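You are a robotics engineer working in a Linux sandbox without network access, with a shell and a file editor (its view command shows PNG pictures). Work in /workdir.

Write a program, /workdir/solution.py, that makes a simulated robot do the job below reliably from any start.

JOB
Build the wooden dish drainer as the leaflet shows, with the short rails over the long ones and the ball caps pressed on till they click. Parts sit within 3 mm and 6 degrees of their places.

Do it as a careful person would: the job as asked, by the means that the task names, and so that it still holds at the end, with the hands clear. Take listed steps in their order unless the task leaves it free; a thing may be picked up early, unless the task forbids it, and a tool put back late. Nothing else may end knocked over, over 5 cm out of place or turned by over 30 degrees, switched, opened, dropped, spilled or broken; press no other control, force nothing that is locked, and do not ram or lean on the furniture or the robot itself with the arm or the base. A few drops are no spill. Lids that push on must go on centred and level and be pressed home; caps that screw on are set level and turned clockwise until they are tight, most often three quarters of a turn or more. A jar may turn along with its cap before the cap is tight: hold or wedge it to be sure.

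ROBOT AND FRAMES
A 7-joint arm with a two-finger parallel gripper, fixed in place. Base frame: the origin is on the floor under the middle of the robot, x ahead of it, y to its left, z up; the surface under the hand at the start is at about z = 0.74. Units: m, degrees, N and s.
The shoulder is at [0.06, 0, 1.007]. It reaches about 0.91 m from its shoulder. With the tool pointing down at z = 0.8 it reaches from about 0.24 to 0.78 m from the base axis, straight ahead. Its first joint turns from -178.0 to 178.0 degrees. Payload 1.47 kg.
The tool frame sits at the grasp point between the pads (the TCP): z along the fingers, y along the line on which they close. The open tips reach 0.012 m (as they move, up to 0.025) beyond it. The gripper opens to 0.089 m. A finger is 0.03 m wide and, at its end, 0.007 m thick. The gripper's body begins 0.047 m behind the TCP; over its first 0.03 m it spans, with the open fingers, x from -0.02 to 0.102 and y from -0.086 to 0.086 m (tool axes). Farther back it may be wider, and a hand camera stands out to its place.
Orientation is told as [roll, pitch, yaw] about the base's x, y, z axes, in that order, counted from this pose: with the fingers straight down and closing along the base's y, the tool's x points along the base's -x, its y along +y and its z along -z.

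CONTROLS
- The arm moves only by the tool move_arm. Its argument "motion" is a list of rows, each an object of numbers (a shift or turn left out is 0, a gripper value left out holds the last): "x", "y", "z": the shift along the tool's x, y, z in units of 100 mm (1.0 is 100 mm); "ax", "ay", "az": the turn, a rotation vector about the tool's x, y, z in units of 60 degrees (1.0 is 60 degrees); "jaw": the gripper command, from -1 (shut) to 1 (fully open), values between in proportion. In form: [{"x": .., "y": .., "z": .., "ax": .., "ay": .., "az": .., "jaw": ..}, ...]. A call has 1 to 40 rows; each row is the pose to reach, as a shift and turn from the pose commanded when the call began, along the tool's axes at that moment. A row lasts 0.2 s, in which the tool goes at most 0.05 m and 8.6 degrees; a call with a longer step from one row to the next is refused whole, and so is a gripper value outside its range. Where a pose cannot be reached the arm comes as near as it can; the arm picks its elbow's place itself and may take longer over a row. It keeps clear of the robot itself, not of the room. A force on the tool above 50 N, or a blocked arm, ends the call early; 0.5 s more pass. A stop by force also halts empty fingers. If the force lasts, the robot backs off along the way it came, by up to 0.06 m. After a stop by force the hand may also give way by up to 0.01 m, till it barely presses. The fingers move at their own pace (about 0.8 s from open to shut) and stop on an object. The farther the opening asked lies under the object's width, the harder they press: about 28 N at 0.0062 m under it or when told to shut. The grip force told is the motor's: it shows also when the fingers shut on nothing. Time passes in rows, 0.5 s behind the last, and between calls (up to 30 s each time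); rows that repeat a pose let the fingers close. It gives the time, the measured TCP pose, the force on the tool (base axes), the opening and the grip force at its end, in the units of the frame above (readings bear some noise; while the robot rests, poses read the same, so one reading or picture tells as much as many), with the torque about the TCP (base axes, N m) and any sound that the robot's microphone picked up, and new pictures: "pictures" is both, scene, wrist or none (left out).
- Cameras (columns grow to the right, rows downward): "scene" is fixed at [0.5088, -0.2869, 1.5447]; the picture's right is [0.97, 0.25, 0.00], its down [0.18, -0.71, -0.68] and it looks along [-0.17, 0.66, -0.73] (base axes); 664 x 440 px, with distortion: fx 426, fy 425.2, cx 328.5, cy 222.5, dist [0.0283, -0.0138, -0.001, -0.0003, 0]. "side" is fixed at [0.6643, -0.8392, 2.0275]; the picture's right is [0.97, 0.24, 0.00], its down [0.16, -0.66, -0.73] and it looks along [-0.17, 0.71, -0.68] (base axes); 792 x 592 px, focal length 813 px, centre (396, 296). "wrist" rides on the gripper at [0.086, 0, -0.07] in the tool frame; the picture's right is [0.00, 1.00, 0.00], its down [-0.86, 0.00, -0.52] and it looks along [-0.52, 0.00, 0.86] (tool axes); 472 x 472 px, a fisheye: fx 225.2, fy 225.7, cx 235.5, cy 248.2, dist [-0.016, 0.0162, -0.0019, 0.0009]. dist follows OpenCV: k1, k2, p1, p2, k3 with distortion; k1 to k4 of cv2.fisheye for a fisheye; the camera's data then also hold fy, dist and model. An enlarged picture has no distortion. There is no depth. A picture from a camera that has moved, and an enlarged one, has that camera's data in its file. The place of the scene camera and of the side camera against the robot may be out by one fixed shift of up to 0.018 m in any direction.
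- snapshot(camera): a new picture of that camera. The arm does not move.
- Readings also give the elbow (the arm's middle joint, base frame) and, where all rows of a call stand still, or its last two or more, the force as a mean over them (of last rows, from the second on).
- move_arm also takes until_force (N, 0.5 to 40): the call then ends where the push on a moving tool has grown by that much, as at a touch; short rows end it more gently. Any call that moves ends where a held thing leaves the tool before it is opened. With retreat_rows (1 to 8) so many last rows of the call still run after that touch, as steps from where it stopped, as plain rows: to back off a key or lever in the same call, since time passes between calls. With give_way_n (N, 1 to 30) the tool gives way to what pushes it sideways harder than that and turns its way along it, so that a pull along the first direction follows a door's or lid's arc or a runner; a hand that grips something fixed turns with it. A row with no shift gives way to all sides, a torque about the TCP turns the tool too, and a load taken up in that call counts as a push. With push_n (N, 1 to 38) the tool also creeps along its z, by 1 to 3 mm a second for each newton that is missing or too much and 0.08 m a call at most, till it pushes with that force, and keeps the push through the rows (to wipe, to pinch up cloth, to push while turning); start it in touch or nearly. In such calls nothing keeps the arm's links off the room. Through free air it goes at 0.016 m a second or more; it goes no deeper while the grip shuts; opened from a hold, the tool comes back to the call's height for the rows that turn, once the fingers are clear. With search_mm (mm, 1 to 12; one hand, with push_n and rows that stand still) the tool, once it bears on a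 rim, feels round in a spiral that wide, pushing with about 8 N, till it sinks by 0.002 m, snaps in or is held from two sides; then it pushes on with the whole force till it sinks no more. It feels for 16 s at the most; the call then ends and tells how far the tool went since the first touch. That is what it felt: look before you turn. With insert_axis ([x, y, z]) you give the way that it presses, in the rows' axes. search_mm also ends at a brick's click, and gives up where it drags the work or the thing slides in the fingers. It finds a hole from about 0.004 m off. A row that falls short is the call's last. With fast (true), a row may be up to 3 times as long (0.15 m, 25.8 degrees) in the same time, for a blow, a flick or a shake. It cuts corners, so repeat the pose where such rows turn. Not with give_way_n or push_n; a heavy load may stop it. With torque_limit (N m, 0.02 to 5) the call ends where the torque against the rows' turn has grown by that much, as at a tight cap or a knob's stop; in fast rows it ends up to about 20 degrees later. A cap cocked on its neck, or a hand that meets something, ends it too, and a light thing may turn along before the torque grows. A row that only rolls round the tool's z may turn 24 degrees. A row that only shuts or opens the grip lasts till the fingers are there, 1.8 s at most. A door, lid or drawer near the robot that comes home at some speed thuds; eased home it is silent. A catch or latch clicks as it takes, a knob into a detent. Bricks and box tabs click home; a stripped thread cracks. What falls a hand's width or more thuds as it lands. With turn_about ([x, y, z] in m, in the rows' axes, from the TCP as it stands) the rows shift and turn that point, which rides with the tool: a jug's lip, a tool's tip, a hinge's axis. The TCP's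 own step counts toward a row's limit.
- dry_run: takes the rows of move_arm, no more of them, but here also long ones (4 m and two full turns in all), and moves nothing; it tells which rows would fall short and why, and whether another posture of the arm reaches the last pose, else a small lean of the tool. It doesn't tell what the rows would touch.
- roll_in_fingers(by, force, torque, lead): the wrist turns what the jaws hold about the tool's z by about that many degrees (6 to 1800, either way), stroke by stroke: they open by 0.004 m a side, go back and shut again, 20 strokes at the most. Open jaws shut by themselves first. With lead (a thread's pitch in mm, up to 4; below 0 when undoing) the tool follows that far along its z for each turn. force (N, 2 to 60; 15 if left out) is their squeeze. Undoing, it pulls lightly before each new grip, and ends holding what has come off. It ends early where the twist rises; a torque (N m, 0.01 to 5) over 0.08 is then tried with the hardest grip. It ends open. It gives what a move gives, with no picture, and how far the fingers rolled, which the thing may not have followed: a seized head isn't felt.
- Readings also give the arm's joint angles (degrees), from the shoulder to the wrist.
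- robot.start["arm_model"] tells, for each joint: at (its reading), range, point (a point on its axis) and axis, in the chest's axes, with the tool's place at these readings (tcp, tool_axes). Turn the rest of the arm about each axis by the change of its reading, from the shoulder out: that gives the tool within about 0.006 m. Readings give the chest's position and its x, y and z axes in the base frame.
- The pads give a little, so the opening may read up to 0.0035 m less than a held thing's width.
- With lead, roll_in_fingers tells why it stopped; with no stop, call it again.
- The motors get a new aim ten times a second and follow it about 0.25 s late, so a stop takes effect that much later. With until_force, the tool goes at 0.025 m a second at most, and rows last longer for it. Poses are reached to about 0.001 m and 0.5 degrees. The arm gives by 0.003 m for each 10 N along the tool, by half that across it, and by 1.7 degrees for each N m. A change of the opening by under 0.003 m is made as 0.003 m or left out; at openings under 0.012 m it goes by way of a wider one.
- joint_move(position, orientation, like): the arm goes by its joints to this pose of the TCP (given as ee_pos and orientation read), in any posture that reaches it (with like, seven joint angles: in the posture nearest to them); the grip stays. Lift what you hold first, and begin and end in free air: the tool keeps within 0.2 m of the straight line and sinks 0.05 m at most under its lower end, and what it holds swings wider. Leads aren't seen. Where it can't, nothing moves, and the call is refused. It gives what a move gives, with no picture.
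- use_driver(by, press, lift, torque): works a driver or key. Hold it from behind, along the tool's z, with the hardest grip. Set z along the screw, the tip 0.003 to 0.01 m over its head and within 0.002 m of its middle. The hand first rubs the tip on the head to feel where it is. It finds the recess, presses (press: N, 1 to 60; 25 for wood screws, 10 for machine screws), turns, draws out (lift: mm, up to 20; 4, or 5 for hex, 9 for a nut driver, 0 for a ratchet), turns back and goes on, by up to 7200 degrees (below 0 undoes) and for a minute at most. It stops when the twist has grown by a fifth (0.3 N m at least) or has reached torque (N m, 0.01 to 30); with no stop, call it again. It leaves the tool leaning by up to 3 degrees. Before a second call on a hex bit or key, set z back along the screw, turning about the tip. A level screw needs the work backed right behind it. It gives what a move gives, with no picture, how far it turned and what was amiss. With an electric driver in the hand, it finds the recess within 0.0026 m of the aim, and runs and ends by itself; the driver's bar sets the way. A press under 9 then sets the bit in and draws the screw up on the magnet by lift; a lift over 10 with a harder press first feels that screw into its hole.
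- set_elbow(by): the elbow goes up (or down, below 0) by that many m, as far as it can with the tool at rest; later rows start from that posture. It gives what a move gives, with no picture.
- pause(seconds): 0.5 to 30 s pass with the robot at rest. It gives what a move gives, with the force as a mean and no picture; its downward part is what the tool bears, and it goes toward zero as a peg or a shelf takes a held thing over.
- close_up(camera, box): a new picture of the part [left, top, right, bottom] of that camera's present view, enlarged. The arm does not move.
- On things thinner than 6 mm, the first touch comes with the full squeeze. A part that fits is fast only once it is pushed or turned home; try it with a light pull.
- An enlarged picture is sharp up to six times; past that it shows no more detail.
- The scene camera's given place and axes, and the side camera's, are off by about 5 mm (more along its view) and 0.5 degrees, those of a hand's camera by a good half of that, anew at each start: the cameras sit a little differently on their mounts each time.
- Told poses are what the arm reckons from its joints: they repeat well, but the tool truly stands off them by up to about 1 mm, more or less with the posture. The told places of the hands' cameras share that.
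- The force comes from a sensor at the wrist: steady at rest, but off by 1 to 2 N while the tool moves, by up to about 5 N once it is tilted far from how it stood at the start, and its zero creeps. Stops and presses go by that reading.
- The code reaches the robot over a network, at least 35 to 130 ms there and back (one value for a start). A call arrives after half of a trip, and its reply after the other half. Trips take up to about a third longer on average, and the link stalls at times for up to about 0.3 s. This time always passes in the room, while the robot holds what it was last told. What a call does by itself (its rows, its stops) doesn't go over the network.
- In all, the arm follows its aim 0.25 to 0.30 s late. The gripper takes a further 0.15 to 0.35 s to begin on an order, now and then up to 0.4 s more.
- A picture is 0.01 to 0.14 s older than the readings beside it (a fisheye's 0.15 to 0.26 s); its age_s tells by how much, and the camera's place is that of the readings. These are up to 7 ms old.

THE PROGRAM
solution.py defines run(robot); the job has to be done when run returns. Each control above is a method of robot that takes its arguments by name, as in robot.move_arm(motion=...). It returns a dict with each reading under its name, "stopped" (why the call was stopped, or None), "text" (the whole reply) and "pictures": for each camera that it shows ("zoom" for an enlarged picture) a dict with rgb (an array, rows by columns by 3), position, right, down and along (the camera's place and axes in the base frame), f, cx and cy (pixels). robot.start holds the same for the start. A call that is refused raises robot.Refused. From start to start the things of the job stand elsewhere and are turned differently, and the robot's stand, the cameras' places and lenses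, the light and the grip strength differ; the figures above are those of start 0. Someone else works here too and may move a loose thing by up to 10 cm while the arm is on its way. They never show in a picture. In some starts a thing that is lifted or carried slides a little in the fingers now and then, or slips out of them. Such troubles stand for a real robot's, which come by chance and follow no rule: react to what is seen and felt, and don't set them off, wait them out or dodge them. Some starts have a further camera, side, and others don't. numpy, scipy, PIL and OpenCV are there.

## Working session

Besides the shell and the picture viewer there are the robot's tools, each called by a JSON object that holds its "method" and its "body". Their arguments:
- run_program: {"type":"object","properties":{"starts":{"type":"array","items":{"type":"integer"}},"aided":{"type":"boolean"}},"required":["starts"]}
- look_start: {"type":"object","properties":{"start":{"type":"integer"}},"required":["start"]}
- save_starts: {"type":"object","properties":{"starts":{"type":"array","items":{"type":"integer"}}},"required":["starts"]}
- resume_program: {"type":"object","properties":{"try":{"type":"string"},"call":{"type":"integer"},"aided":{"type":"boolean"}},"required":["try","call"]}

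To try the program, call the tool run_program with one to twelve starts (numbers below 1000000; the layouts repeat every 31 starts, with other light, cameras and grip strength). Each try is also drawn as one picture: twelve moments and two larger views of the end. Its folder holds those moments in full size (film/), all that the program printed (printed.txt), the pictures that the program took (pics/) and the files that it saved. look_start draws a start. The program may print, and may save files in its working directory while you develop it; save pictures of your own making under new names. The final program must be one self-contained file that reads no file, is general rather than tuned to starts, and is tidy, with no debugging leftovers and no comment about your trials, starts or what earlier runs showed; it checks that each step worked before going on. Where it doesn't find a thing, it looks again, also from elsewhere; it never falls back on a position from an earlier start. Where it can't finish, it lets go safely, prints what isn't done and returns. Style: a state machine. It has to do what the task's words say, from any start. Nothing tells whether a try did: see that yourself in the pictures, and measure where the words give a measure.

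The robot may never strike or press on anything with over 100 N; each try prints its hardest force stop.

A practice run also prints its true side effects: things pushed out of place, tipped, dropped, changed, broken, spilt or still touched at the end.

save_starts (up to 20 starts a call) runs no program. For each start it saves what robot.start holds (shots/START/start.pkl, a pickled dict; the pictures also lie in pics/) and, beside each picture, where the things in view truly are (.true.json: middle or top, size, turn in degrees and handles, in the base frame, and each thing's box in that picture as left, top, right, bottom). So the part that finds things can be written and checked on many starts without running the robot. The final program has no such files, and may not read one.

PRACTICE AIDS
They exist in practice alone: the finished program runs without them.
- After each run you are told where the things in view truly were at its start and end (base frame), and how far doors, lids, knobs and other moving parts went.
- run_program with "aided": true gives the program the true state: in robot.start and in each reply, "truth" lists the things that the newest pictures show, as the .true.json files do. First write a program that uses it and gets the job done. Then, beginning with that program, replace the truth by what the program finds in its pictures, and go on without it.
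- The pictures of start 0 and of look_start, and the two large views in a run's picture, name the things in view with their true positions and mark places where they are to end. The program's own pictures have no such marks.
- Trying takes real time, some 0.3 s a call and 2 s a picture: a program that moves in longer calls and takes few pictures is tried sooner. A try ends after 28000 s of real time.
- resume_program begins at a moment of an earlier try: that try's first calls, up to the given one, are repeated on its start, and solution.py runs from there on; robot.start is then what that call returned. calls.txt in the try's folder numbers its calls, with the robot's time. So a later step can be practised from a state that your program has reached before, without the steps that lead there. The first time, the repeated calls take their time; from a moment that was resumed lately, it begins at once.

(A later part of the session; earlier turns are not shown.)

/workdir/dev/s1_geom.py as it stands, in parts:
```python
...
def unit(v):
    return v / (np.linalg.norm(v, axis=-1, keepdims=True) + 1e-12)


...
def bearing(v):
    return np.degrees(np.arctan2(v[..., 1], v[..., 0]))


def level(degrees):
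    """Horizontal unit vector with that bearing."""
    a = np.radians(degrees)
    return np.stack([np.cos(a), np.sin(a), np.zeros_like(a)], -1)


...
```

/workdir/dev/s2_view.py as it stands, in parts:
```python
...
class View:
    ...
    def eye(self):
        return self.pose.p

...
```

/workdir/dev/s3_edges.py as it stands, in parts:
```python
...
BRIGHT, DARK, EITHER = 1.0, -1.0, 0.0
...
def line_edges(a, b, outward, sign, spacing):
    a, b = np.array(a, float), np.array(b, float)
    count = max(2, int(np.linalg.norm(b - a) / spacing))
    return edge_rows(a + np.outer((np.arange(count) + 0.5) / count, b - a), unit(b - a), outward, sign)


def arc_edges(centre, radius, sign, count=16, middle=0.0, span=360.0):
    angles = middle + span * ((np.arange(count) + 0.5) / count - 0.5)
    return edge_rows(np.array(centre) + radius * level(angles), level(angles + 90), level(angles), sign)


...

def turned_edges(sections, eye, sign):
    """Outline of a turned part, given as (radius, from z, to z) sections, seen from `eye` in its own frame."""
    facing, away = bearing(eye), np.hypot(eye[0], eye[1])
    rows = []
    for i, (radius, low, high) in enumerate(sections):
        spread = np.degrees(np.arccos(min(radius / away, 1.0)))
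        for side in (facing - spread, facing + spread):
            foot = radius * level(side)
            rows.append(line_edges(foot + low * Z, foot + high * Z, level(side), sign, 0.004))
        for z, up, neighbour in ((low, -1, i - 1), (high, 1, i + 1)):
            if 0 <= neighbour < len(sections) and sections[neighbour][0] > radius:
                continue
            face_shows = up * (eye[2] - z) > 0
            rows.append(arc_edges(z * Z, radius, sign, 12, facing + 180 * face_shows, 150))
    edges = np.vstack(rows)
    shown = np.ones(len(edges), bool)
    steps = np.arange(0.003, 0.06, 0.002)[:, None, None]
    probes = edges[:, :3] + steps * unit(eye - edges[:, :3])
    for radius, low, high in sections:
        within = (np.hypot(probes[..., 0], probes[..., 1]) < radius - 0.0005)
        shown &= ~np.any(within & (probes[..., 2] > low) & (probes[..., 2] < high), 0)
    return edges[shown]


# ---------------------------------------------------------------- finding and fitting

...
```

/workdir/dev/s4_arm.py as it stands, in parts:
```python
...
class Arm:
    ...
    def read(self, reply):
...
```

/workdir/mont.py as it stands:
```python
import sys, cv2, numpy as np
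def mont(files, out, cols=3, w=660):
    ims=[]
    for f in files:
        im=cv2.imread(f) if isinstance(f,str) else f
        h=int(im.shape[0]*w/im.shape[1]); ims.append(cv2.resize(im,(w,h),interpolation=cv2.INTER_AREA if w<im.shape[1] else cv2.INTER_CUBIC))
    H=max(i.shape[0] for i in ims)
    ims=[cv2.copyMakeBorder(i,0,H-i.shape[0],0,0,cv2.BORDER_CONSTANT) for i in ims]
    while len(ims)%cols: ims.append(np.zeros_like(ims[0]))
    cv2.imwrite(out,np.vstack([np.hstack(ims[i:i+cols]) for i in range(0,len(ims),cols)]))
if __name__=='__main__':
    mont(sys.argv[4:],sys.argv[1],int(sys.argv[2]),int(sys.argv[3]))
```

{"method": "run_program", "body": {"starts": [1], "aided": true}}

```text
start 1: the program crashed; ended at 393 s after 215 calls; force stops 0; side effects: drainer long0 is still touched; picture: runs/009_start1/film.png
truly, at the start (base frame, m): drilled drainer board middle [0.413, 0.015, 0.752], turned -90.0 degrees; plate peg middle [0.41, -0.245, 0.807], turned -90.0 degrees; plate peg middle [0.41, -0.315, 0.807], turned -90.0 degrees; plate peg middle [0.41, -0.385, 0.807], turned -90.0 degrees; plate peg middle [0.47, -0.245, 0.807], turned -90.0 degrees; plate peg middle [0.47, -0.315, 0.807], turned -90.0 degrees; plate peg middle [0.47, -0.385, 0.807], turned -90.0 degrees; corner post middle [0.55, -0.228, 0.8], turned -90.0 degrees; corner post middle [0.55, -0.286, 0.8], turned -90.0 degrees; corner post middle [0.55, -0.344, 0.8], turned -90.0 degrees; corner post middle [0.55, -0.402, 0.8], turned -90.0 degrees; long rail middle [0.448, 0.392, 0.767], turned 3.0 degrees; short rail middle [0.451, 0.336, 0.767], turned 3.0 degrees; long rail middle [0.454, 0.28, 0.767], turned 3.0 degrees; short rail middle [0.456, 0.224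, 0.767], turned 3.0 degrees; cutlery pot middle [0.315, -0.346, 0.807], turned -175.0 degrees
truly, at the end (base frame, m): drilled drainer board middle [0.409, 0.016, 0.752], turned -91.0 degrees; plate peg middle [0.451, 0.104, 0.801], turned -46.0 degrees; plate peg middle [0.449, 0.016, 0.801], turned -1.0 degrees; plate peg middle [0.37, 0.061, 0.801], turned -1.0 degrees; plate peg middle [0.45, 0.06, 0.801], turned -1.0 degrees; plate peg middle [0.371, 0.105, 0.801], turned -32.0 degrees; plate peg middle [0.369, 0.017, 0.801], turned 13.0 degrees; corner post middle [0.514, 0.146, 0.794], turned 8.0 degrees; corner post middle [0.508, -0.118, 0.794], turned -23.0 degrees; corner post middle [0.31, 0.15, 0.794], turned 89.0 degrees; corner post middle [0.304, -0.113, 0.794], turned -74.0 degrees; long rail middle [0.448, 0.392, 0.8], turned 3.0 degrees; short rail middle [0.451, 0.336, 0.767], turned 3.0 degrees; long rail middle [0.511, 0.014, 0.815], turned 89.0 degrees; short rail middle [0.456, 0.224, 0.767], turned 3.0 degrees; cutlery pot middle [0.315, -0.346, 0.807], turned -175.0 degrees
Traceback (most recent call last):
  File "solution.py", line 1141, in run
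    Job(robot).run()
    ~~~~~~~~~~~~~~^^
  File "solution.py", line 993, in run
    state = state()
  File "solution.py", line 1095, in carry
    raise Setback("no way to place")
<run_path>.Setback: no way to place
```

```bash
cd /workdir && sed -e 's/stopped in row \([0-9]*\): the force on the tool changed.*tool got/F-STOP/' runs/009_start1/debug.txt | grep -v '   pic' | cut -c1-200 | (head -75; echo ...; tail -75)
```

```text
== find_board 0.0 [-26.8  -3.5  -0.3 108.8   0.   74.7 152.9]
[(0.71, array([0.405, 0.017, 0.764])), (0.68, array([0.413, 0.013, 0.764])), (0.77, array([0.409, 0.009, 0.764]))]
0.7199 [0.4121 0.014  0.764 ] -89.61
== survey 8.6 [  2.  -33.5  -0.3 131.1  -0.4  64.6   0.4]
leaflet 0.632 [0.677  0.0128 0.74  ] -84.7081
fix [-2.9221 -1.2508 -2.2278 -0.0026  0.13    0.1505] [0.4128 0.0151 0.764 ] -89.6236
peg tray 0.4989 0.5163 [ 0.4299 -0.3146  0.752 ] -89.7502
rail tray 0.5986 0.5606 [0.4526 0.3089 0.752 ] -87.2538
pot 0.6238 [ 0.3159 -0.3446  0.752 ]
== choose 34.6 [ -2.7 -49.2   7.1 172.4   9.9  28.8  -6.6]
== approach 34.6 [ -2.7 -49.2   7.1 172.4   9.9  28.8  -6.6]
hold peg [-34.8104   0.4284   0.8569   0.      -0.       5.0602]
fit peg [ 0.4117 -0.2451  0.752 ] [0.4394 0.0791 0.     0.     0.     0.    ] [0.0626 0.1084 0.     0.     0.     0.    ] 103 0.8583
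== pick 47.1 [-28.7  -3.7  -6.1 131.7  -0.4  51.8  -4.9]
down None [-0.1994  0.4841  0.1819] [ 0.  -0.3 -0.3]
shut 0.0122 [ 0.07 -0.26 -0.19] [ 0.03  0.01 -0.01] [0.  0.  0.1]
== carry 54.5 [-28.4  -2.2  -6.5 132.3  -0.1  49.9  -5.2]
goal [14.8194  0.4054  0.8531  0.0037 -0.3     0.7072]
== place 58.7 [ -2.6  -6.7  17.2 137.8   2.5  48.4  -2.5]
board [0.1675 0.2289 0.     0.     0.     0.0532] [0.0709 0.0799 0.     0.     0.     0.0478] 165 0.6274
fit peg [0.4507 0.1033 0.7841] [ 0.3764 -0.4442  0.6394  0.0668 -0.9447 -0.0001] [0.5598 0.0921 0.3981 0.0807 0.2396 0.3   ] 83 0.6385
correct [  0.0723  -0.5779 -36.0684] (np.float64(0.03607308520127124), np.float64(0.9453367591558328))
over [ 0.4277 -0.2221 19.1684] 0.2964
in F-STOP [ 1.0277  0.6779 -2.5316] [0.2 0.2 0.5] [ 0.04 -0.06 -0.02]
board [-0.1139 -0.2067  0.      0.      0.      0.0726] [0.0541 0.0697 0.     0.     0.     0.0417] 172 0.5811
fit peg [0.4524 0.1032 0.7462] [ 0.1678  0.2713 -1.7647 -0.6857 -0.354   0.    ] [0.3014 0.9524 1.0555 0.7781 0.2498 0.    ] 88 0.7586
== choose 67.7 [ -2.2  -8.6  16.7 137.4   3.   49.7  -3. ]
== approach 67.7 [ -2.2  -8.6  16.7 137.4   3.   49.7  -3. ]
hold peg [-30.6818   0.4787   0.8569   0.      -0.       0.9316]
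fit peg [ 0.4713 -0.2451  0.752 ] [ 0.729  -0.3063  0.      0.      0.      0.    ] [0.0654 0.1104 0.     0.     0.     0.    ] 101 0.8417
== pick 72.0 [-24.5   5.5  -6.7 121.    1.   53.5  -2.1]
down None [-1.3147 -0.8862 -0.8181] [ 0.  -0.1 -0.5]
shut 0.0122 [ 0.07 -0.13 -0.32] [ 0.04 -0.01 -0.01] [0.  0.  0.1]
== carry 79.2 [-24.3   6.7  -6.9 122.1   1.2  51.2  -2.1]
goal [ 8.4145  0.3978  0.8521  0.0612  0.0791 52.2379]
== place 83.6 [ -3.1  -9.   11.  137.7   2.6  51.5 -54.2]
board [ 0.7951 -0.1595  0.      0.      0.     -0.1081] [0.0674 0.067  0.     0.     0.     0.0496] 134 0.5115
fit peg [0.4511 0.0561 0.798 ] [ 0.5832  1.3396  0.5156 -0.0748 -1.808   0.0072] [0.5723 0.1016 0.4049 0.0768 0.2311 0.3   ] 83 0.686
correct [ -0.7621   0.0696 -49.999 ] (np.float64(0.0500048552558023), np.float64(1.7387270259388163))
over [-1.2379 -0.3696 19.199 ] 0.3179
in F-STOP [-0.5379 -0.6696 -2.601 ] [0.6 0.3 0.3] [ 0.02 -0.02 -0.01]
board [-1.1358 -0.0547  0.      0.      0.     -0.0001] [0.0594 0.0622 0.     0.     0.     0.0422] 178 0.6096
fit peg [0.4527 0.0603 0.7458] [-0.5963  0.3249 -2.2114 -0.0602 -0.4036  0.    ] [0.8551 0.4786 1.2385 0.4197 0.7571 0.    ] 84 0.7241
== choose 93.1 [ -2.7 -10.3   9.9 139.2   4.8  49.9 -56.3]
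== approach 93.1 [ -2.7 -10.3   9.9 139.2   4.8  49.9 -56.3]
hold peg [-41.7818   0.4721   0.8569   0.      -0.      12.0316]
fit peg [ 0.4118 -0.3154  0.752 ] [ 0.7407 -0.1022  0.      0.      0.      0.    ] [0.0708 0.1218 0.     0.     0.     0.    ] 85 0.7083
== pick 97.8 [-28.    4.1 -14.  122.3   0.9  53.6 -12.8]
down None [-1.7247  0.1856  1.2819] [ 0.2 -0.1 -0.3]
shut 0.0122 [ 0.15 -0.07 -0.34] [-0.02  0.02 -0.01] [0.  0.  0.1]
== carry 105.2 [-28.    5.2 -14.2 123.2   1.3  51.7 -13.3]
goal [ 2.0506  0.3928  0.8542 -0.1568 -0.2558 58.4937]
== place 109.5 [ -3.9  -9.9   5.9 138.7   1.   51.2 -59.2]
board [ 0.3597 -0.2405  0.      0.      0.      0.0073] [0.0767 0.068  0.     0.     0.     0.0449] 151 0.6089
fit peg [0.4514 0.0127 0.7966] [ 0.9437  0.423   0.5726 -0.3069 -1.9041 -0.0005] [0.5579 0.1048 0.4084 0.078  0.2221 0.2999] 94 0.7769
correct [ -0.7119  -0.9294 -48.659 ] (np.float64(0.04867306233965586), np.float64(2.1068574833624765))
over [-0.5881 -0.2706 18.859 ] 0.3226
in F-STOP [ 0.2119  0.3294 -2.141 ] [0.3 0.  0.2] [ 0.07  0.   -0.01]
board [0.1673 0.438  0.     0.     0.     0.0676] [0.065  0.0576 0.     0.     0.     0.0404] 173 0.6113
fit peg [0.4531 0.0157 0.7467] [-0.4833  0.2682 -1.3367 -0.2411 -0.805   0.    ] [0.8384 0.4577 1.108  0.3825 0.7052 0.    ] 93 0.8017
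== choose 118.9 [ -3.7 -10.8   4.8 139.9   3.   50.  -61.3]
== approach 118.9 [ -3.7 -10.8   4.8 139.9   3.   50.  -61.3]
hold peg [-37.3357   0.5182   0.8569   0.      -0.      -7.4145]
fit peg [ 0.4715 -0.3153  0.752 ] [ 0.9154 -0.4391  0.      0.      0.      0.    ] [0.0873 0.0985 0.     0.     0.     0.    ] 93 0.775
== pick 124.2 [-23.7  12.9 -14.9 111.7   4.1  55.9   4.3]
down None [-1.4879 -0.6998 -0.6181] [ 0.1  0.1 -0.5]
shut 0.0122 [ 0.02 -0.06 -0.56] [ 0.    0.01 -0.01] [0. 0. 0.]
== carry 131.3 [-23.7  14.1 -14.9 112.6   4.6  53.9   3.9]
goal [17.9339  0.328   0.8523  0.1043  0.0955 -2.515 ]
== place 136.9 [  7.4 -22.1  10.3 152.3   5.6  49.6  -1.9]
board [-0.5968  0.1212  0.      0.      0.      0.0134] [0.0698 0.0715 0.     0.     0.     0.041 ] 172 0.6165
fit peg [0.3708 0.1014 0.7834] [ 0.6504  1.074   0.3108  0.088  -0.9653  0.0068] [0.59   0.1158 0.4143 0.0887 0.2541 0.3   ] 69 0.6161
correct [ -0.1212   2.0641 -35.3989] (np.float64(0.035459186925456535), np.float64(0.858015633853018))
over [-0.6788 -0.2641 18.9989] 0.0664
in F-STOP [ 0.4212  0.1359 -2.1011] [0.7 0.2 0. ] [ 0.01 -0.06 -0.02]
...
down None [ 0.7132  1.004  -1.3909] [ 0.1  0.  -0.8]
shut 0.0198 [-0.18  0.07 -0.63] [-0.03  0.05 -0.03] [-0.9 -1.  -0.1]
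== carry 240.2 [-19.2  27.1 -12.6 102.4   7.9  51.5  39.1]
goal [-14.1153   0.4701   0.8066   0.2015   0.3992  -0.2189]
== place 243.7 [-13.6  10.7  -0.6 126.3   0.6  43.4  -0.1]
board [-0.2158 -0.1648  0.      0.      0.     -0.3863] [0.1512 0.1177 0.     0.     0.     0.0657] 77 0.7
fit post [ 0.5155 -0.1141  0.7828] [-1.0263 -1.5567  0.4485 -0.2557 -0.5489 -0.0056] [0.4239 0.046  0.2588 0.0794 0.3382 0.3   ] 73 0.5615
correct [ -0.7982  -2.2982 -32.7612] (np.float64(0.03285144234564308), np.float64(0.5704806872217497))
over [ 0.2982  0.4982 15.7612] 0.3625
in F-STOP [ 0.6982  0.5982 11.7612] [-0.2  0.2 -0.6] [-0.03  0.04 -0.02]
search stopped in row 3: it sank and bears again, or is held from two sides; the commanded pose is now the measured one [-1.2018  0.4982 -2.6388] [-1.56  0.3   4.09]
board [0.6369 0.1888 0.     0.     0.     0.1353] [0.0959 0.1245 0.     0.     0.     0.0688] 94 0.6573
fit post [ 0.514  -0.1155  0.7488] [-1.2521 -1.7624 -1.2352 -1.9706  0.5583  0.    ] [0.1414 0.2826 0.8816 0.2867 0.1105 0.    ] 87 0.6397
== choose 255.1 [-13.5   5.4  -1.1 124.4   0.6  50.1  -0.4]
== approach 255.1 [-13.5   5.4  -1.1 124.4   0.6  50.1  -0.4]
hold post [-34.8691   0.5998   0.812    0.      -0.     -39.881 ]
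fit post [ 0.5512 -0.3434  0.754 ] [ 0.3533 -0.8197  0.      0.      0.      0.    ] [0.1182 0.0714 0.     0.     0.     0.    ] 62 0.4559
== pick 258.9 [-23.2  29.8 -14.5  90.1   8.   61.3  35.1]
down None [-0.0306 -0.0094 -0.1909] [ 0.1  0.3 -0.8]
shut 0.0198 [-0.35  0.27 -0.61] [-0.05  0.03 -0.02] [-0.2 -0.1  0. ]
== carry 267.3 [-23.4  32.8 -14.1  93.2   9.1  55.3  34.3]
goal [30.299   0.2909  0.8078 -0.1489 -0.1668 74.8167]
== place 275.1 [ 19.  -24.   12.5 162.7   7.6  40.8 -80.4]
board [-0.1535 -0.0246  0.      0.      0.      0.476 ] [0.119  0.1906 0.     0.     0.     0.0827] 61 0.598
fit post [0.312  0.1446 0.7819] [-1.6014  0.0142  1.4836 -0.6416 -0.433  -0.002 ] [0.4031 0.0438 0.2596 0.0799 0.3239 0.3   ] 79 0.5411
correct [ -1.2499   1.2092 -31.9071] (np.float64(0.03195445400174045), np.float64(0.8129063885517572))
over [ 0.2499  0.3908 16.8071] 0.1393
in F-STOP [-0.1501 -0.2092 10.9071] [ 0.1 -0.1 -0.6] [-0.06  0.   -0.01]
search stopped in row 3: it sank and bears again, or is held from two sides; the commanded pose is now the measured one [ 0.1499 -1.9092 -3.5929] [-0.15 -0.86  3.88]
board [-0.3124 -0.1028  0.      0.      0.     -0.1061] [0.1027 0.125  0.     0.     0.     0.0736] 95 0.7308
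fit post [0.3101 0.1456 0.749 ] [ 0.8959  0.0246 -1.0482  0.5403 -1.731   0.    ] [0.2517 0.119  0.785  0.1097 0.2729 0.    ] 99 0.7279
== choose 286.3 [ 19.8 -31.2  10.7 159.    7.2  51.8 -80.7]
== approach 286.3 [ 19.8 -31.2  10.7 159.    7.2  51.8 -80.7]
hold post [-39.1539   0.635    0.812    0.      -0.      -5.5963]
fit post [ 0.5507 -0.4015  0.754 ] [ 0.4399 -1.6017  0.      0.      0.      0.    ] [0.0995 0.1109 0.     0.     0.     0.    ] 77 0.5662
== pick 293.1 [-26.5  37.7 -17.8  78.1  11.6  66.2  -0.9]
down None [-0.2018  0.3801 -0.0909] [ 0.2  0.2 -0.6]
shut 0.0201 [ 0.06  0.4  -0.66] [-0.06  0.01 -0.01] [0. 0. 0.]
== carry 301.5 [-26.8  40.2 -17.1  81.5  12.4  60.4  -1.7]
goal [-24.8954   0.2782   0.8079  -0.184    0.2148  -4.4189]
== place 305.6 [-13.5 -26.7 -12.7 164.2  -8.6  42.7  10.9]
board [ 0.1894 -0.3301  0.      0.      0.     -0.4132] [0.0934 0.0965 0.     0.     0.     0.0529] 117 0.7267
fit post [ 0.3115 -0.1167  0.7843] [-0.9959 -0.5932  0.0971 -0.2505 -0.2948 -0.0035] [0.4422 0.0526 0.2998 0.0821 0.344  0.3   ] 79 0.6077
correct [ -0.7623  -0.2769 -34.3018] (np.float64(0.03431138072146961), np.float64(0.5545587297253575))
over [-0.0377  0.1769 17.5018] 0.2012
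in F-STOP [-0.1377  0.4769 11.0018] [-0.2  0.1 -1. ] [-0.01 -0.02 -0.02]
search None [-7.0377  5.1769 -2.3982] [-0.69  0.02  6.71]
board [-1.2479 -3.3368  0.      0.      0.     -1.46  ] [0.1233 0.1116 0.     0.     0.     0.0753] 102 0.6986
fit post [ 0.3048 -0.113   0.7498] [-0.1594  0.196  -0.1825  0.5463 -0.2938  0.    ] [0.1308 0.2406 0.7892 0.2849 0.1671 0.    ] 92 0.6765
== choose 330.3 [-13.9 -35.6 -10.9 162.4  -8.   53.   11.3]
== approach 330.3 [-13.9 -35.6 -10.9 162.4  -8.   53.   11.3]
hold long rail [ 38.6925   0.4461   0.784   -5.8703  -8.0957 144.0537]
fit long rail [0.4539 0.2802 0.762 ] [-0.16   -0.7851  0.      0.      0.      0.0004] [0.0557 0.0466 0.     0.     0.     0.0268] 208 0.8062
== pick 338.9 [  41.5    5.9   -1.4  140.5  -13.6   25.6 -130.9]
down None [-0.3481  1.6303 -1.5084] [-0.1  0.2 -0.9]
shut 0.0239 [-0.12  0.25 -0.58] [-0.01  0.01  0.  ] [0.2 0.1 0.3]
== carry 345.5 [  40.5    5.7   -0.6  140.6  -13.7   25.6 -131. ]
goal [ -4.0762   0.4501   0.832   10.4678   0.9132 -87.1715]
== place 356.4 [  8.4   4.1 -16.8 127.3  15.3  51.4  72.5]
board [-0.0343 -0.2365  0.      0.      0.      0.3089] [0.0564 0.093  0.     0.     0.     0.0524] 138 0.7077
fit long rail [0.5108 0.0157 0.8613] [ 0.5998  0.7065 -0.358  -0.1127 -0.189  -0.3089] [0.0635 0.0752 0.1708 0.2896 0.0836 0.0615] 138 0.6053
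correct [  0.2253  -0.8817 -49.4492] (np.float64(0.04945756277986604), np.float64(0.6889143474024613))
over [ 1.2747  2.3817 32.6492] 0.5502
in F-STOP [ 1.3747  1.9817 30.0492] [0.1 0.1 0. ] [0.17 0.04 0.01]
search None [ 1.5747  1.1817 29.8492] [-0.18 -0.01  6.83]
board [0.5029 0.0394 0.     0.     0.     0.0112] [0.0587 0.0913 0.     0.     0.     0.0511] 134 0.7746
fit long rail [0.5115 0.0139 0.8097] [ 0.2912  0.1143 -1.805   0.3497  0.2568  0.1667] [0.0871 0.2618 0.2151 1.7116 0.1007 0.0298] 132 0.5946
== choose 380.8 [  7.9   5.6 -16.  128.9  16.6  47.9  71.6]
== approach 380.8 [  7.9   5.6 -16.  128.9  16.6  47.9  71.6]
hold long rail [ 43.2246   0.5759   0.784    6.4916   7.6065 -40.4785]
fit long rail [0.449  0.3925 0.762 ] [ 0.3403 -0.3842  0.      0.      0.     -0.0369] [0.0526 0.0416 0.     0.     0.     0.0245] 224 0.875
== pick 386.0 [33.1 36.  10.  92.2  0.6 60.3 38.6]
down None [-3.8116 -0.5319 -5.7084] [ 0.   0.4 -0.7]
shut 0.0239 [0.31 0.13 0.64] [-0.04  0.12 -0.03] [0.3 0.1 1.3]
== carry 392.6 [33.1 36.  10.  92.1  0.6 60.2 38.6]
```

View /workdir/runs/009_start1/film.png

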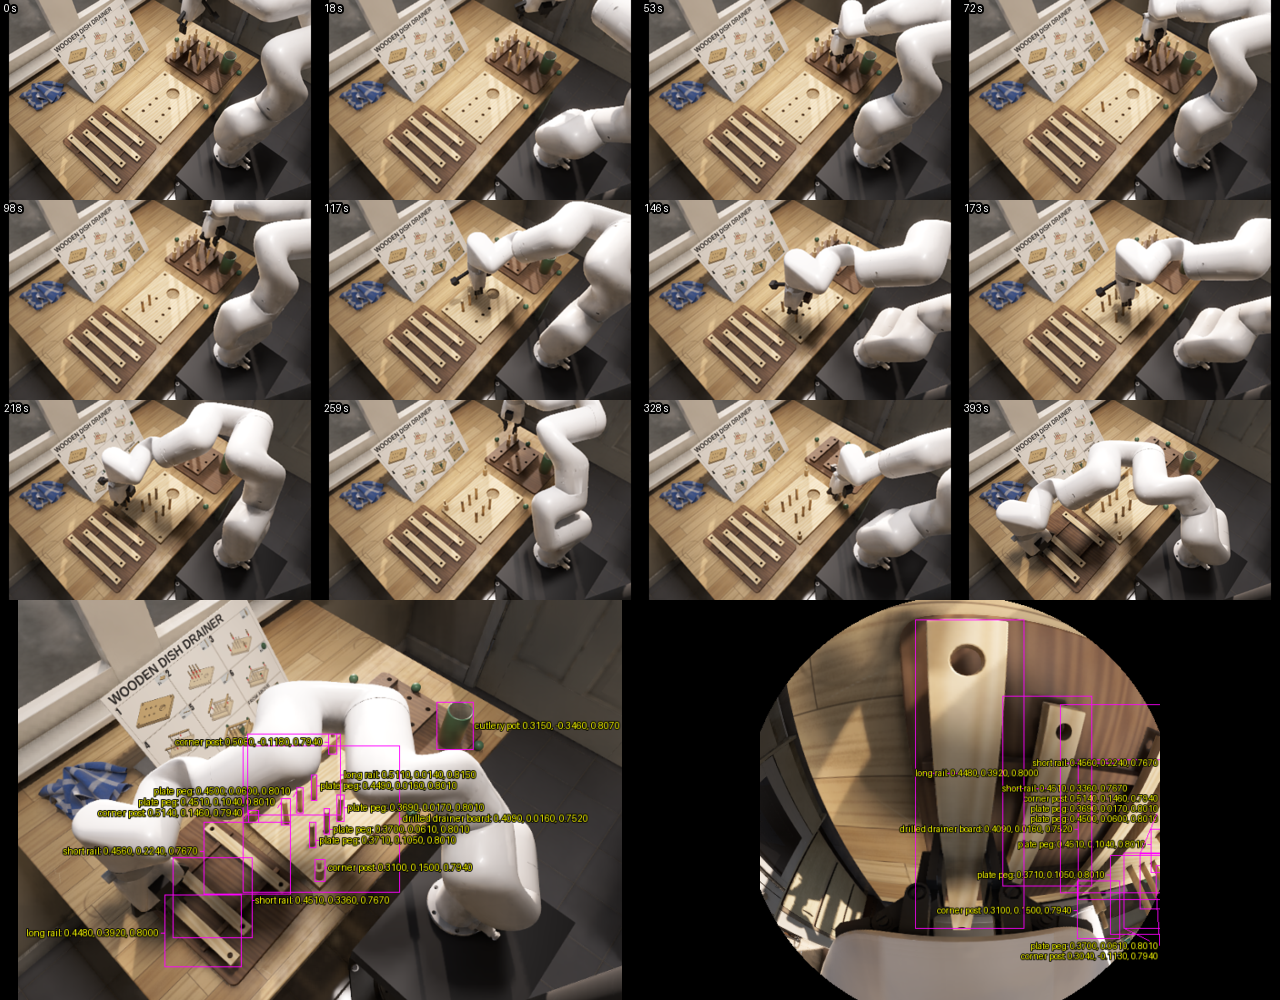

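```bash
cd /workdir/runs/009_start1 && python3 ../../mont.py ../../v/m1.png 2 944 f001.jpg f002.jpg f003.jpg f005.jpg f022.jpg f023.jpg f024.jpg f032.jpg; grep -n "stopped\|search" calls.txt | head -5; head -30 calls.txt
```

```text
1 7.7 s joint_move
2 8.6 s move_arm
3 8.7 s snapshot
4 12.9 s move_arm
5 13.0 s snapshot
6 18.2 s move_arm
7 18.3 s snapshot
8 23.6 s move_arm
9 23.6 s snapshot
10 23.7 s close_up
11 30.2 s move_arm
12 30.2 s snapshot
13 30.3 s close_up
14 34.6 s move_arm
15 34.6 s snapshot
16 34.7 s close_up
17 47.1 s move_arm
18 47.2 s snapshot
19 47.2 s close_up
20 48.3 s move_arm
21 50.9 s move_arm
22 52.6 s move_arm
23 54.5 s move_arm
24 58.7 s move_arm
25 58.7 s snapshot
26 58.8 s close_up
27 60.1 s move_arm
28 61.3 s move_arm
29 64.0 s move_arm
30 65.6 s move_arm
```

View /workdir/v/m1.png

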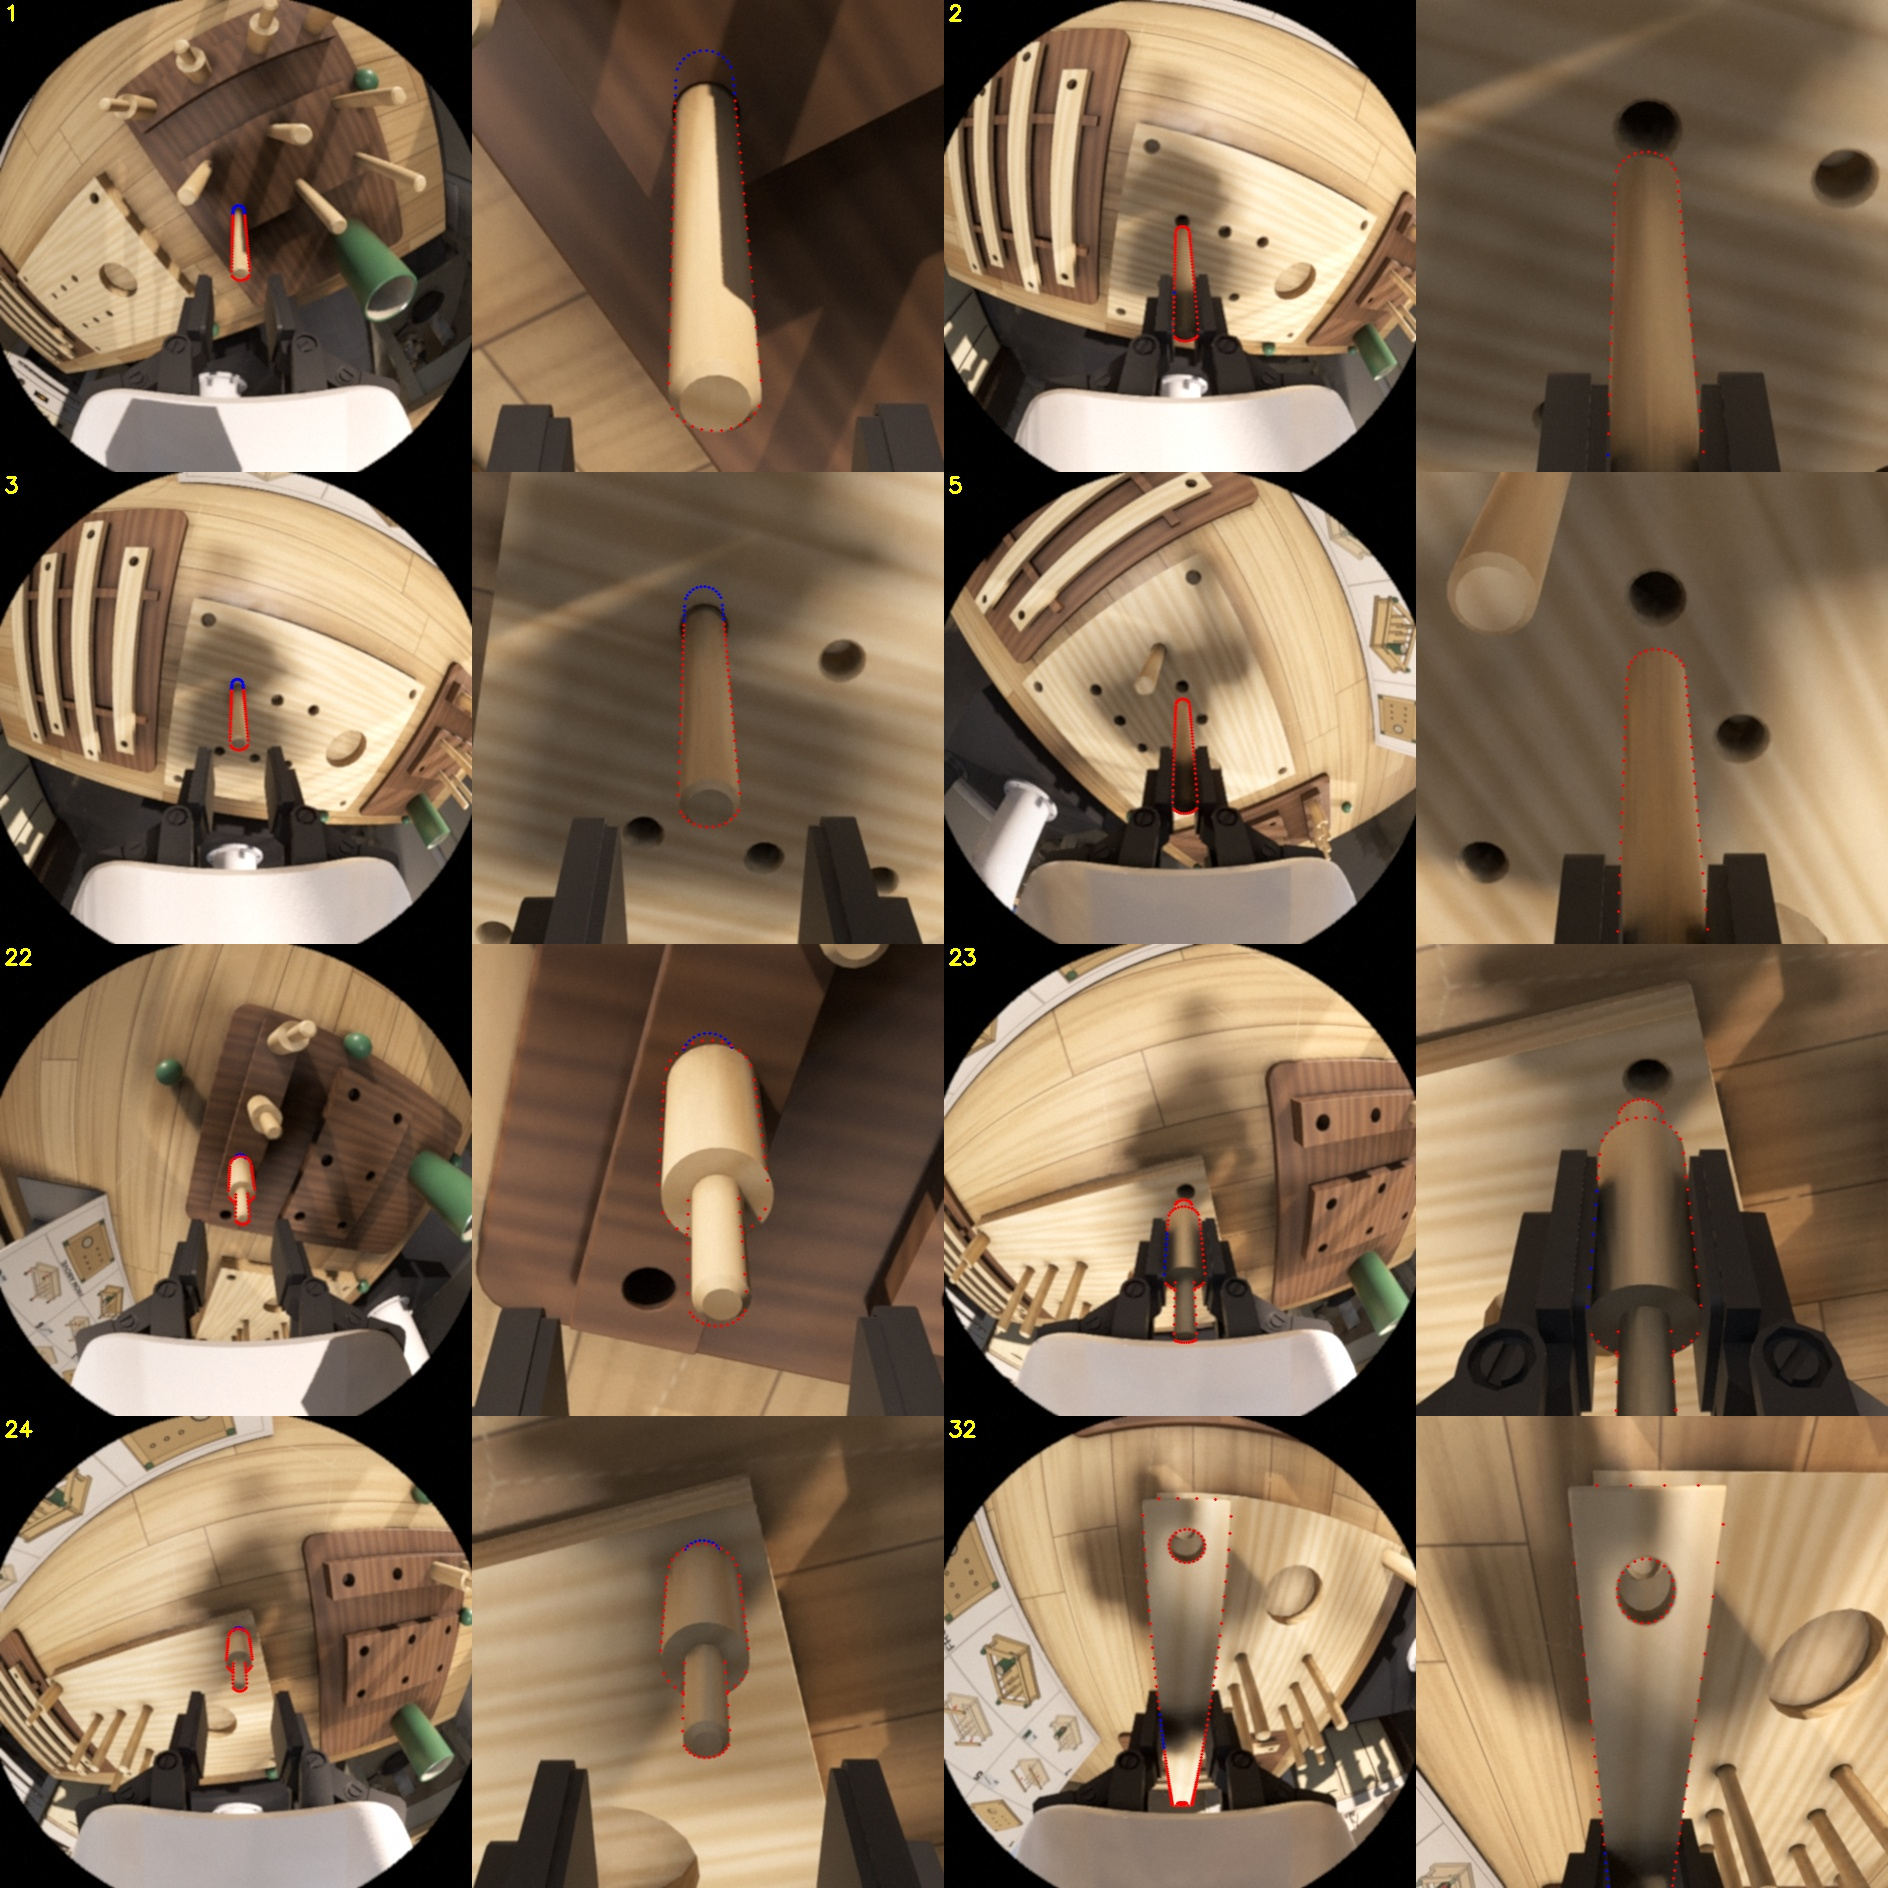

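```bash
cd /workdir
python3 - <<'EOF'
s=open('/workdir/dev/s3_edges.py').read()
old=s[s.index('def turned_edges'):s.index('# ---------------------------------------------------------------- finding and fitting')]
new='''class Profile:
    """A turned shape: (radius, z) corners in mm, from the middle of its foot round to the axis again.

    `creases` are the corners whose circles also show where they are not part of the outline.
    """

    def __init__(self, corners, creases):
        self.corners = np.array(corners, float) / 1000
        self.creases = creases
        self.steps = np.diff(self.corners, axis=0)
        self.normals = unit(self.steps[:, ::-1] * [1, -1])
        self.radius, self.height = self.corners.max(0)
        self.solid = np.zeros((500, 140), np.uint8)
        cv2.fillPoly(self.solid, [np.round(self.corners * 4000 + [0, 4]).astype(np.int32)], 1)
        self.solid = cv2.erode(self.solid, np.ones((3, 3)))

    def edges(self, eye):
        """The edges that show from `eye`, given in the shape's own frame."""
        facing, away = bearing(eye), np.hypot(eye[0], eye[1]) + 1e-9
        rows = [self._circle(i, eye) for i in range(1, len(self.corners) - 1)]
        for (radius, z), step, (out, up) in zip(self.corners, self.steps, self.normals):
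            cosine = (radius * out - (eye[2] - z) * up) / (away * out) if out > 0.05 else 2.0
            if abs(cosine) < 1 and np.hypot(*step) > 0.003:
                for side in level(facing + np.array([-1, 1]) * np.degrees(np.arccos(cosine))):
                    start = radius * side + z * Z
                    rows.append(line_edges(start, start + step[0] * side + step[1] * Z, side, EITHER, 0.003))
        edges = np.vstack(rows)
        probes = edges[:, :3] + np.geomspace(0.001, 0.08, 24)[:, None, None] * unit(eye - edges[:, :3])
        cells = np.round(np.array([probes[..., 2] * 4000 + 4, np.hypot(probes[..., 0], probes[..., 1]) * 4000]))
        return edges[~ndimage.map_coordinates(self.solid, cells, order=0).any(0)]

    def _circle(self, i, eye):
        radius, z = self.corners[i]
        edges = arc_edges(z * Z, radius, EITHER, int(np.clip(3000 * radius, 24, 60)))
        sight = unit(eye - edges[:, :3])
        flat = np.column_stack([np.sum(sight * edges[:, 6:9], 1), sight[:, 2]])
        shown = np.sum(flat @ self.normals[i - 1:i + 1].T > 0, 1)
        clear = np.linalg.norm(np.cross(sight, edges[:, 3:6]), axis=1) > 0.3
        return edges[clear & ((shown == 1) | ((shown == 2) & (i in self.creases)))]


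'''
open('/workdir/dev/s3_edges.py','w').write(s.replace(old,new))
EOF
cat >> dev/off.py <<'EOF'
import json
def loadpic(path):
    j=json.load(open(path+'.json')); j['rgb']=cv2.imread(path+'.png')[...,::-1]; return j
EOF
cat runs/009_start1/pics/019_zoom.json; echo; grep -n "^fit\|^== " runs/009_start1/debug.txt | sed -n 45,75p | cut -c1-80; grep close_up runs/009_start1/calls.txt | tr '\n' ';'
```

```text
113:fit peg [ 0.4716 -0.3856  0.752 ] [ 1.2368 -0.6304  0.      0.      0.      
115:== pick 178.1 [-25.6  21.8 -20.1 100.1   8.3  59.5  -3.5]
118:== carry 185.5 [-25.9  22.7 -19.9 101.1   8.8  57.6  -4. ]
120:== place 190.4 [  2.5 -26.4   0.2 153.2   0.   53.3 -57.2]
122:fit peg [0.3718 0.0123 0.7969] [ 0.0118  0.6308  0.77   -0.2186 -1.6725 -0.0
128:fit peg [0.3727 0.0149 0.7429] [ 0.3322 -0.1481 -5.0732  0.2687  0.2434  0. 
130:== choose 199.7 [  2.9 -27.5  -1.1 154.2   0.9  52.5 -58.4]
131:== approach 199.7 [  2.9 -27.5  -1.1 154.2   0.9  52.5 -58.4]
133:fit post [ 0.5509 -0.2277  0.754 ] [ 0.6963 -0.6388  0.      0.      0.     
135:== pick 205.7 [-15.2  18.1 -10.7 107.1   4.2  55.4  47.1]
138:== carry 213.8 [-15.4  22.  -10.6 109.8   5.5  48.8  46.2]
140:== place 218.2 [  4.2  12.   13.9 124.8  -3.6  44.1   5.5]
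142:fit post [0.5125 0.147  0.7837] [-0.3793  1.1011  0.2876 -0.1563 -0.4764  0.
148:fit post [0.5135 0.1472 0.7504] [ 0.8977 -0.9722  0.4269 -2.3132 -0.8176  0.
150:== choose 227.2 [  4.1   6.8  14.2 122.9  -2.   50.4   4.5]
151:== approach 227.2 [  4.1   6.8  14.2 122.9  -2.   50.4   4.5]
153:fit post [ 0.5508 -0.2855  0.754 ] [ 0.4652 -1.011   0.      0.      0.     
155:== pick 232.0 [-19.   23.6 -13.   99.6   6.6  57.6  40. ]
158:== carry 240.2 [-19.2  27.1 -12.6 102.4   7.9  51.5  39.1]
160:== place 243.7 [-13.6  10.7  -0.6 126.3   0.6  43.4  -0.1]
162:fit post [ 0.5155 -0.1141  0.7828] [-1.0263 -1.5567  0.4485 -0.2557 -0.5489 
169:fit post [ 0.514  -0.1155  0.7488] [-1.2521 -1.7624 -1.2352 -1.9706  0.5583 
171:== choose 255.1 [-13.5   5.4  -1.1 124.4   0.6  50.1  -0.4]
172:== approach 255.1 [-13.5   5.4  -1.1 124.4   0.6  50.1  -0.4]
174:fit post [ 0.5512 -0.3434  0.754 ] [ 0.3533 -0.8197  0.      0.      0.     
176:== pick 258.9 [-23.2  29.8 -14.5  90.1   8.   61.3  35.1]
179:== carry 267.3 [-23.4  32.8 -14.1  93.2   9.1  55.3  34.3]
181:== place 275.1 [ 19.  -24.   12.5 162.7   7.6  40.8 -80.4]
183:fit post [0.312  0.1446 0.7819] [-1.6014  0.0142  1.4836 -0.6416 -0.433  -0.
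190:fit post [0.3101 0.1456 0.749 ] [ 0.8959  0.0246 -1.0482  0.5403 -1.731   0.
192:== choose 286.3 [ 19.8 -31.2  10.7 159.    7.2  51.8 -80.7]
10 23.7 s close_up;13 30.3 s close_up;16 34.7 s close_up;19 47.2 s close_up;26 58.8 s close_up;33 67.8 s close_up;36 72.2 s close_up;43 83.7 s close_up;50 93.2 s close_up;53 97.9 s close_up;60 109.7 s close_up;67 119.0 s close_up;70 124.3 s close_up;77 137.0 s close_up;84 145.9 s close_up;87 151.4 s close_up;94 163.5 s close_up;101 172.9 s close_up;104 178.2 s close_up;111 190.5 s close_up;118 199.8 s close_up;121 205.8 s close_up;128 218.3 s close_up;135 227.3 s close_up;138 232.1 s close_up;145 243.8 s close_up;153 255.2 s close_up;156 259.1 s close_up;163 275.2 s close_up;171 286.4 s close_up;174 293.2 s close_up;181 305.7 s close_up;189 330.4 s close_up;192 339.0 s close_up;200 356.5 s close_up;208 380.9 s close_up;211 386.1 s close_up;cat: runs/009_start1/pics/019_zoom.json: No such file or directory
```

```bash
cd /workdir; ls runs/009_start1/pics | tr '\n' ' ' | cut -c1-1500; cat runs/009_start1/pics/$(ls runs/009_start1/pics | grep zoom.json | head -1)
```

```text
000_scene.json 000_scene.png 000_side.json 000_side.png 000_wrist.json 000_wrist.png 004_wrist.json 004_wrist.png 007_wrist.json 007_wrist.png 010_wrist.json 010_wrist.png 013_wrist.json 013_wrist.png 014_zoom.json 014_zoom.png 017_wrist.json 017_wrist.png 018_zoom.json 018_zoom.png 020_wrist.json 020_wrist.png 021_zoom.json 021_zoom.png 024_wrist.json 024_wrist.png 025_zoom.json 025_zoom.png 033_wrist.json 033_wrist.png 034_zoom.json 034_zoom.png 041_wrist.json 041_wrist.png 042_zoom.json 042_zoom.png 045_wrist.json 045_wrist.png 046_zoom.json 046_zoom.png 054_wrist.json 054_wrist.png 055_zoom.json 055_zoom.png 062_wrist.json 062_wrist.png 063_zoom.json 063_zoom.png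 066_wrist.json 066_wrist.png 067_zoom.json 067_zoom.png 075_wrist.json 075_wrist.png 076_zoom.json 076_zoom.png 083_wrist.json 083_wrist.png 084_zoom.json 084_zoom.png 087_wrist.json 087_wrist.png 088_zoom.json 088_zoom.png 095_wrist.json 095_wrist.png 096_zoom.json 096_zoom.png 104_wrist.json 104_wrist.png 105_zoom.json 105_zoom.png 107_wrist.json 107_wrist.png 108_zoom.json 108_zoom.png 116_wrist.json 116_wrist.png 117_zoom.json 117_zoom.png 124_wrist.json 124_wrist.png 125_zoom.json 125_zoom.png 127_wrist.json 127_wrist.png 128_zoom.json 128_zoom.png 135_wrist.json 135_wrist.png 136_zoom.json 136_zoom.png 143_wrist.json 143_wrist.png 144_zoom.json 144_zoom.png 147_wrist.json 147_wrist.png 148_zoom.json 148_zoom.png 155_wrist.json 155_wrist.png 156_zoom.json 156_zoom.png 162_wrist.json 162_wrist.png 163_zoom.js
{"position": [0.4421, -0.1218, 0.9957], "right": [-0.9767, -0.2143, -0.0002], "down": [-0.1841, 0.8386, 0.5128], "along": [-0.1097, 0.501, -0.8585], "f": 368.3, "cx": 193.1, "cy": 297.0, "age_s": 0.244}
```

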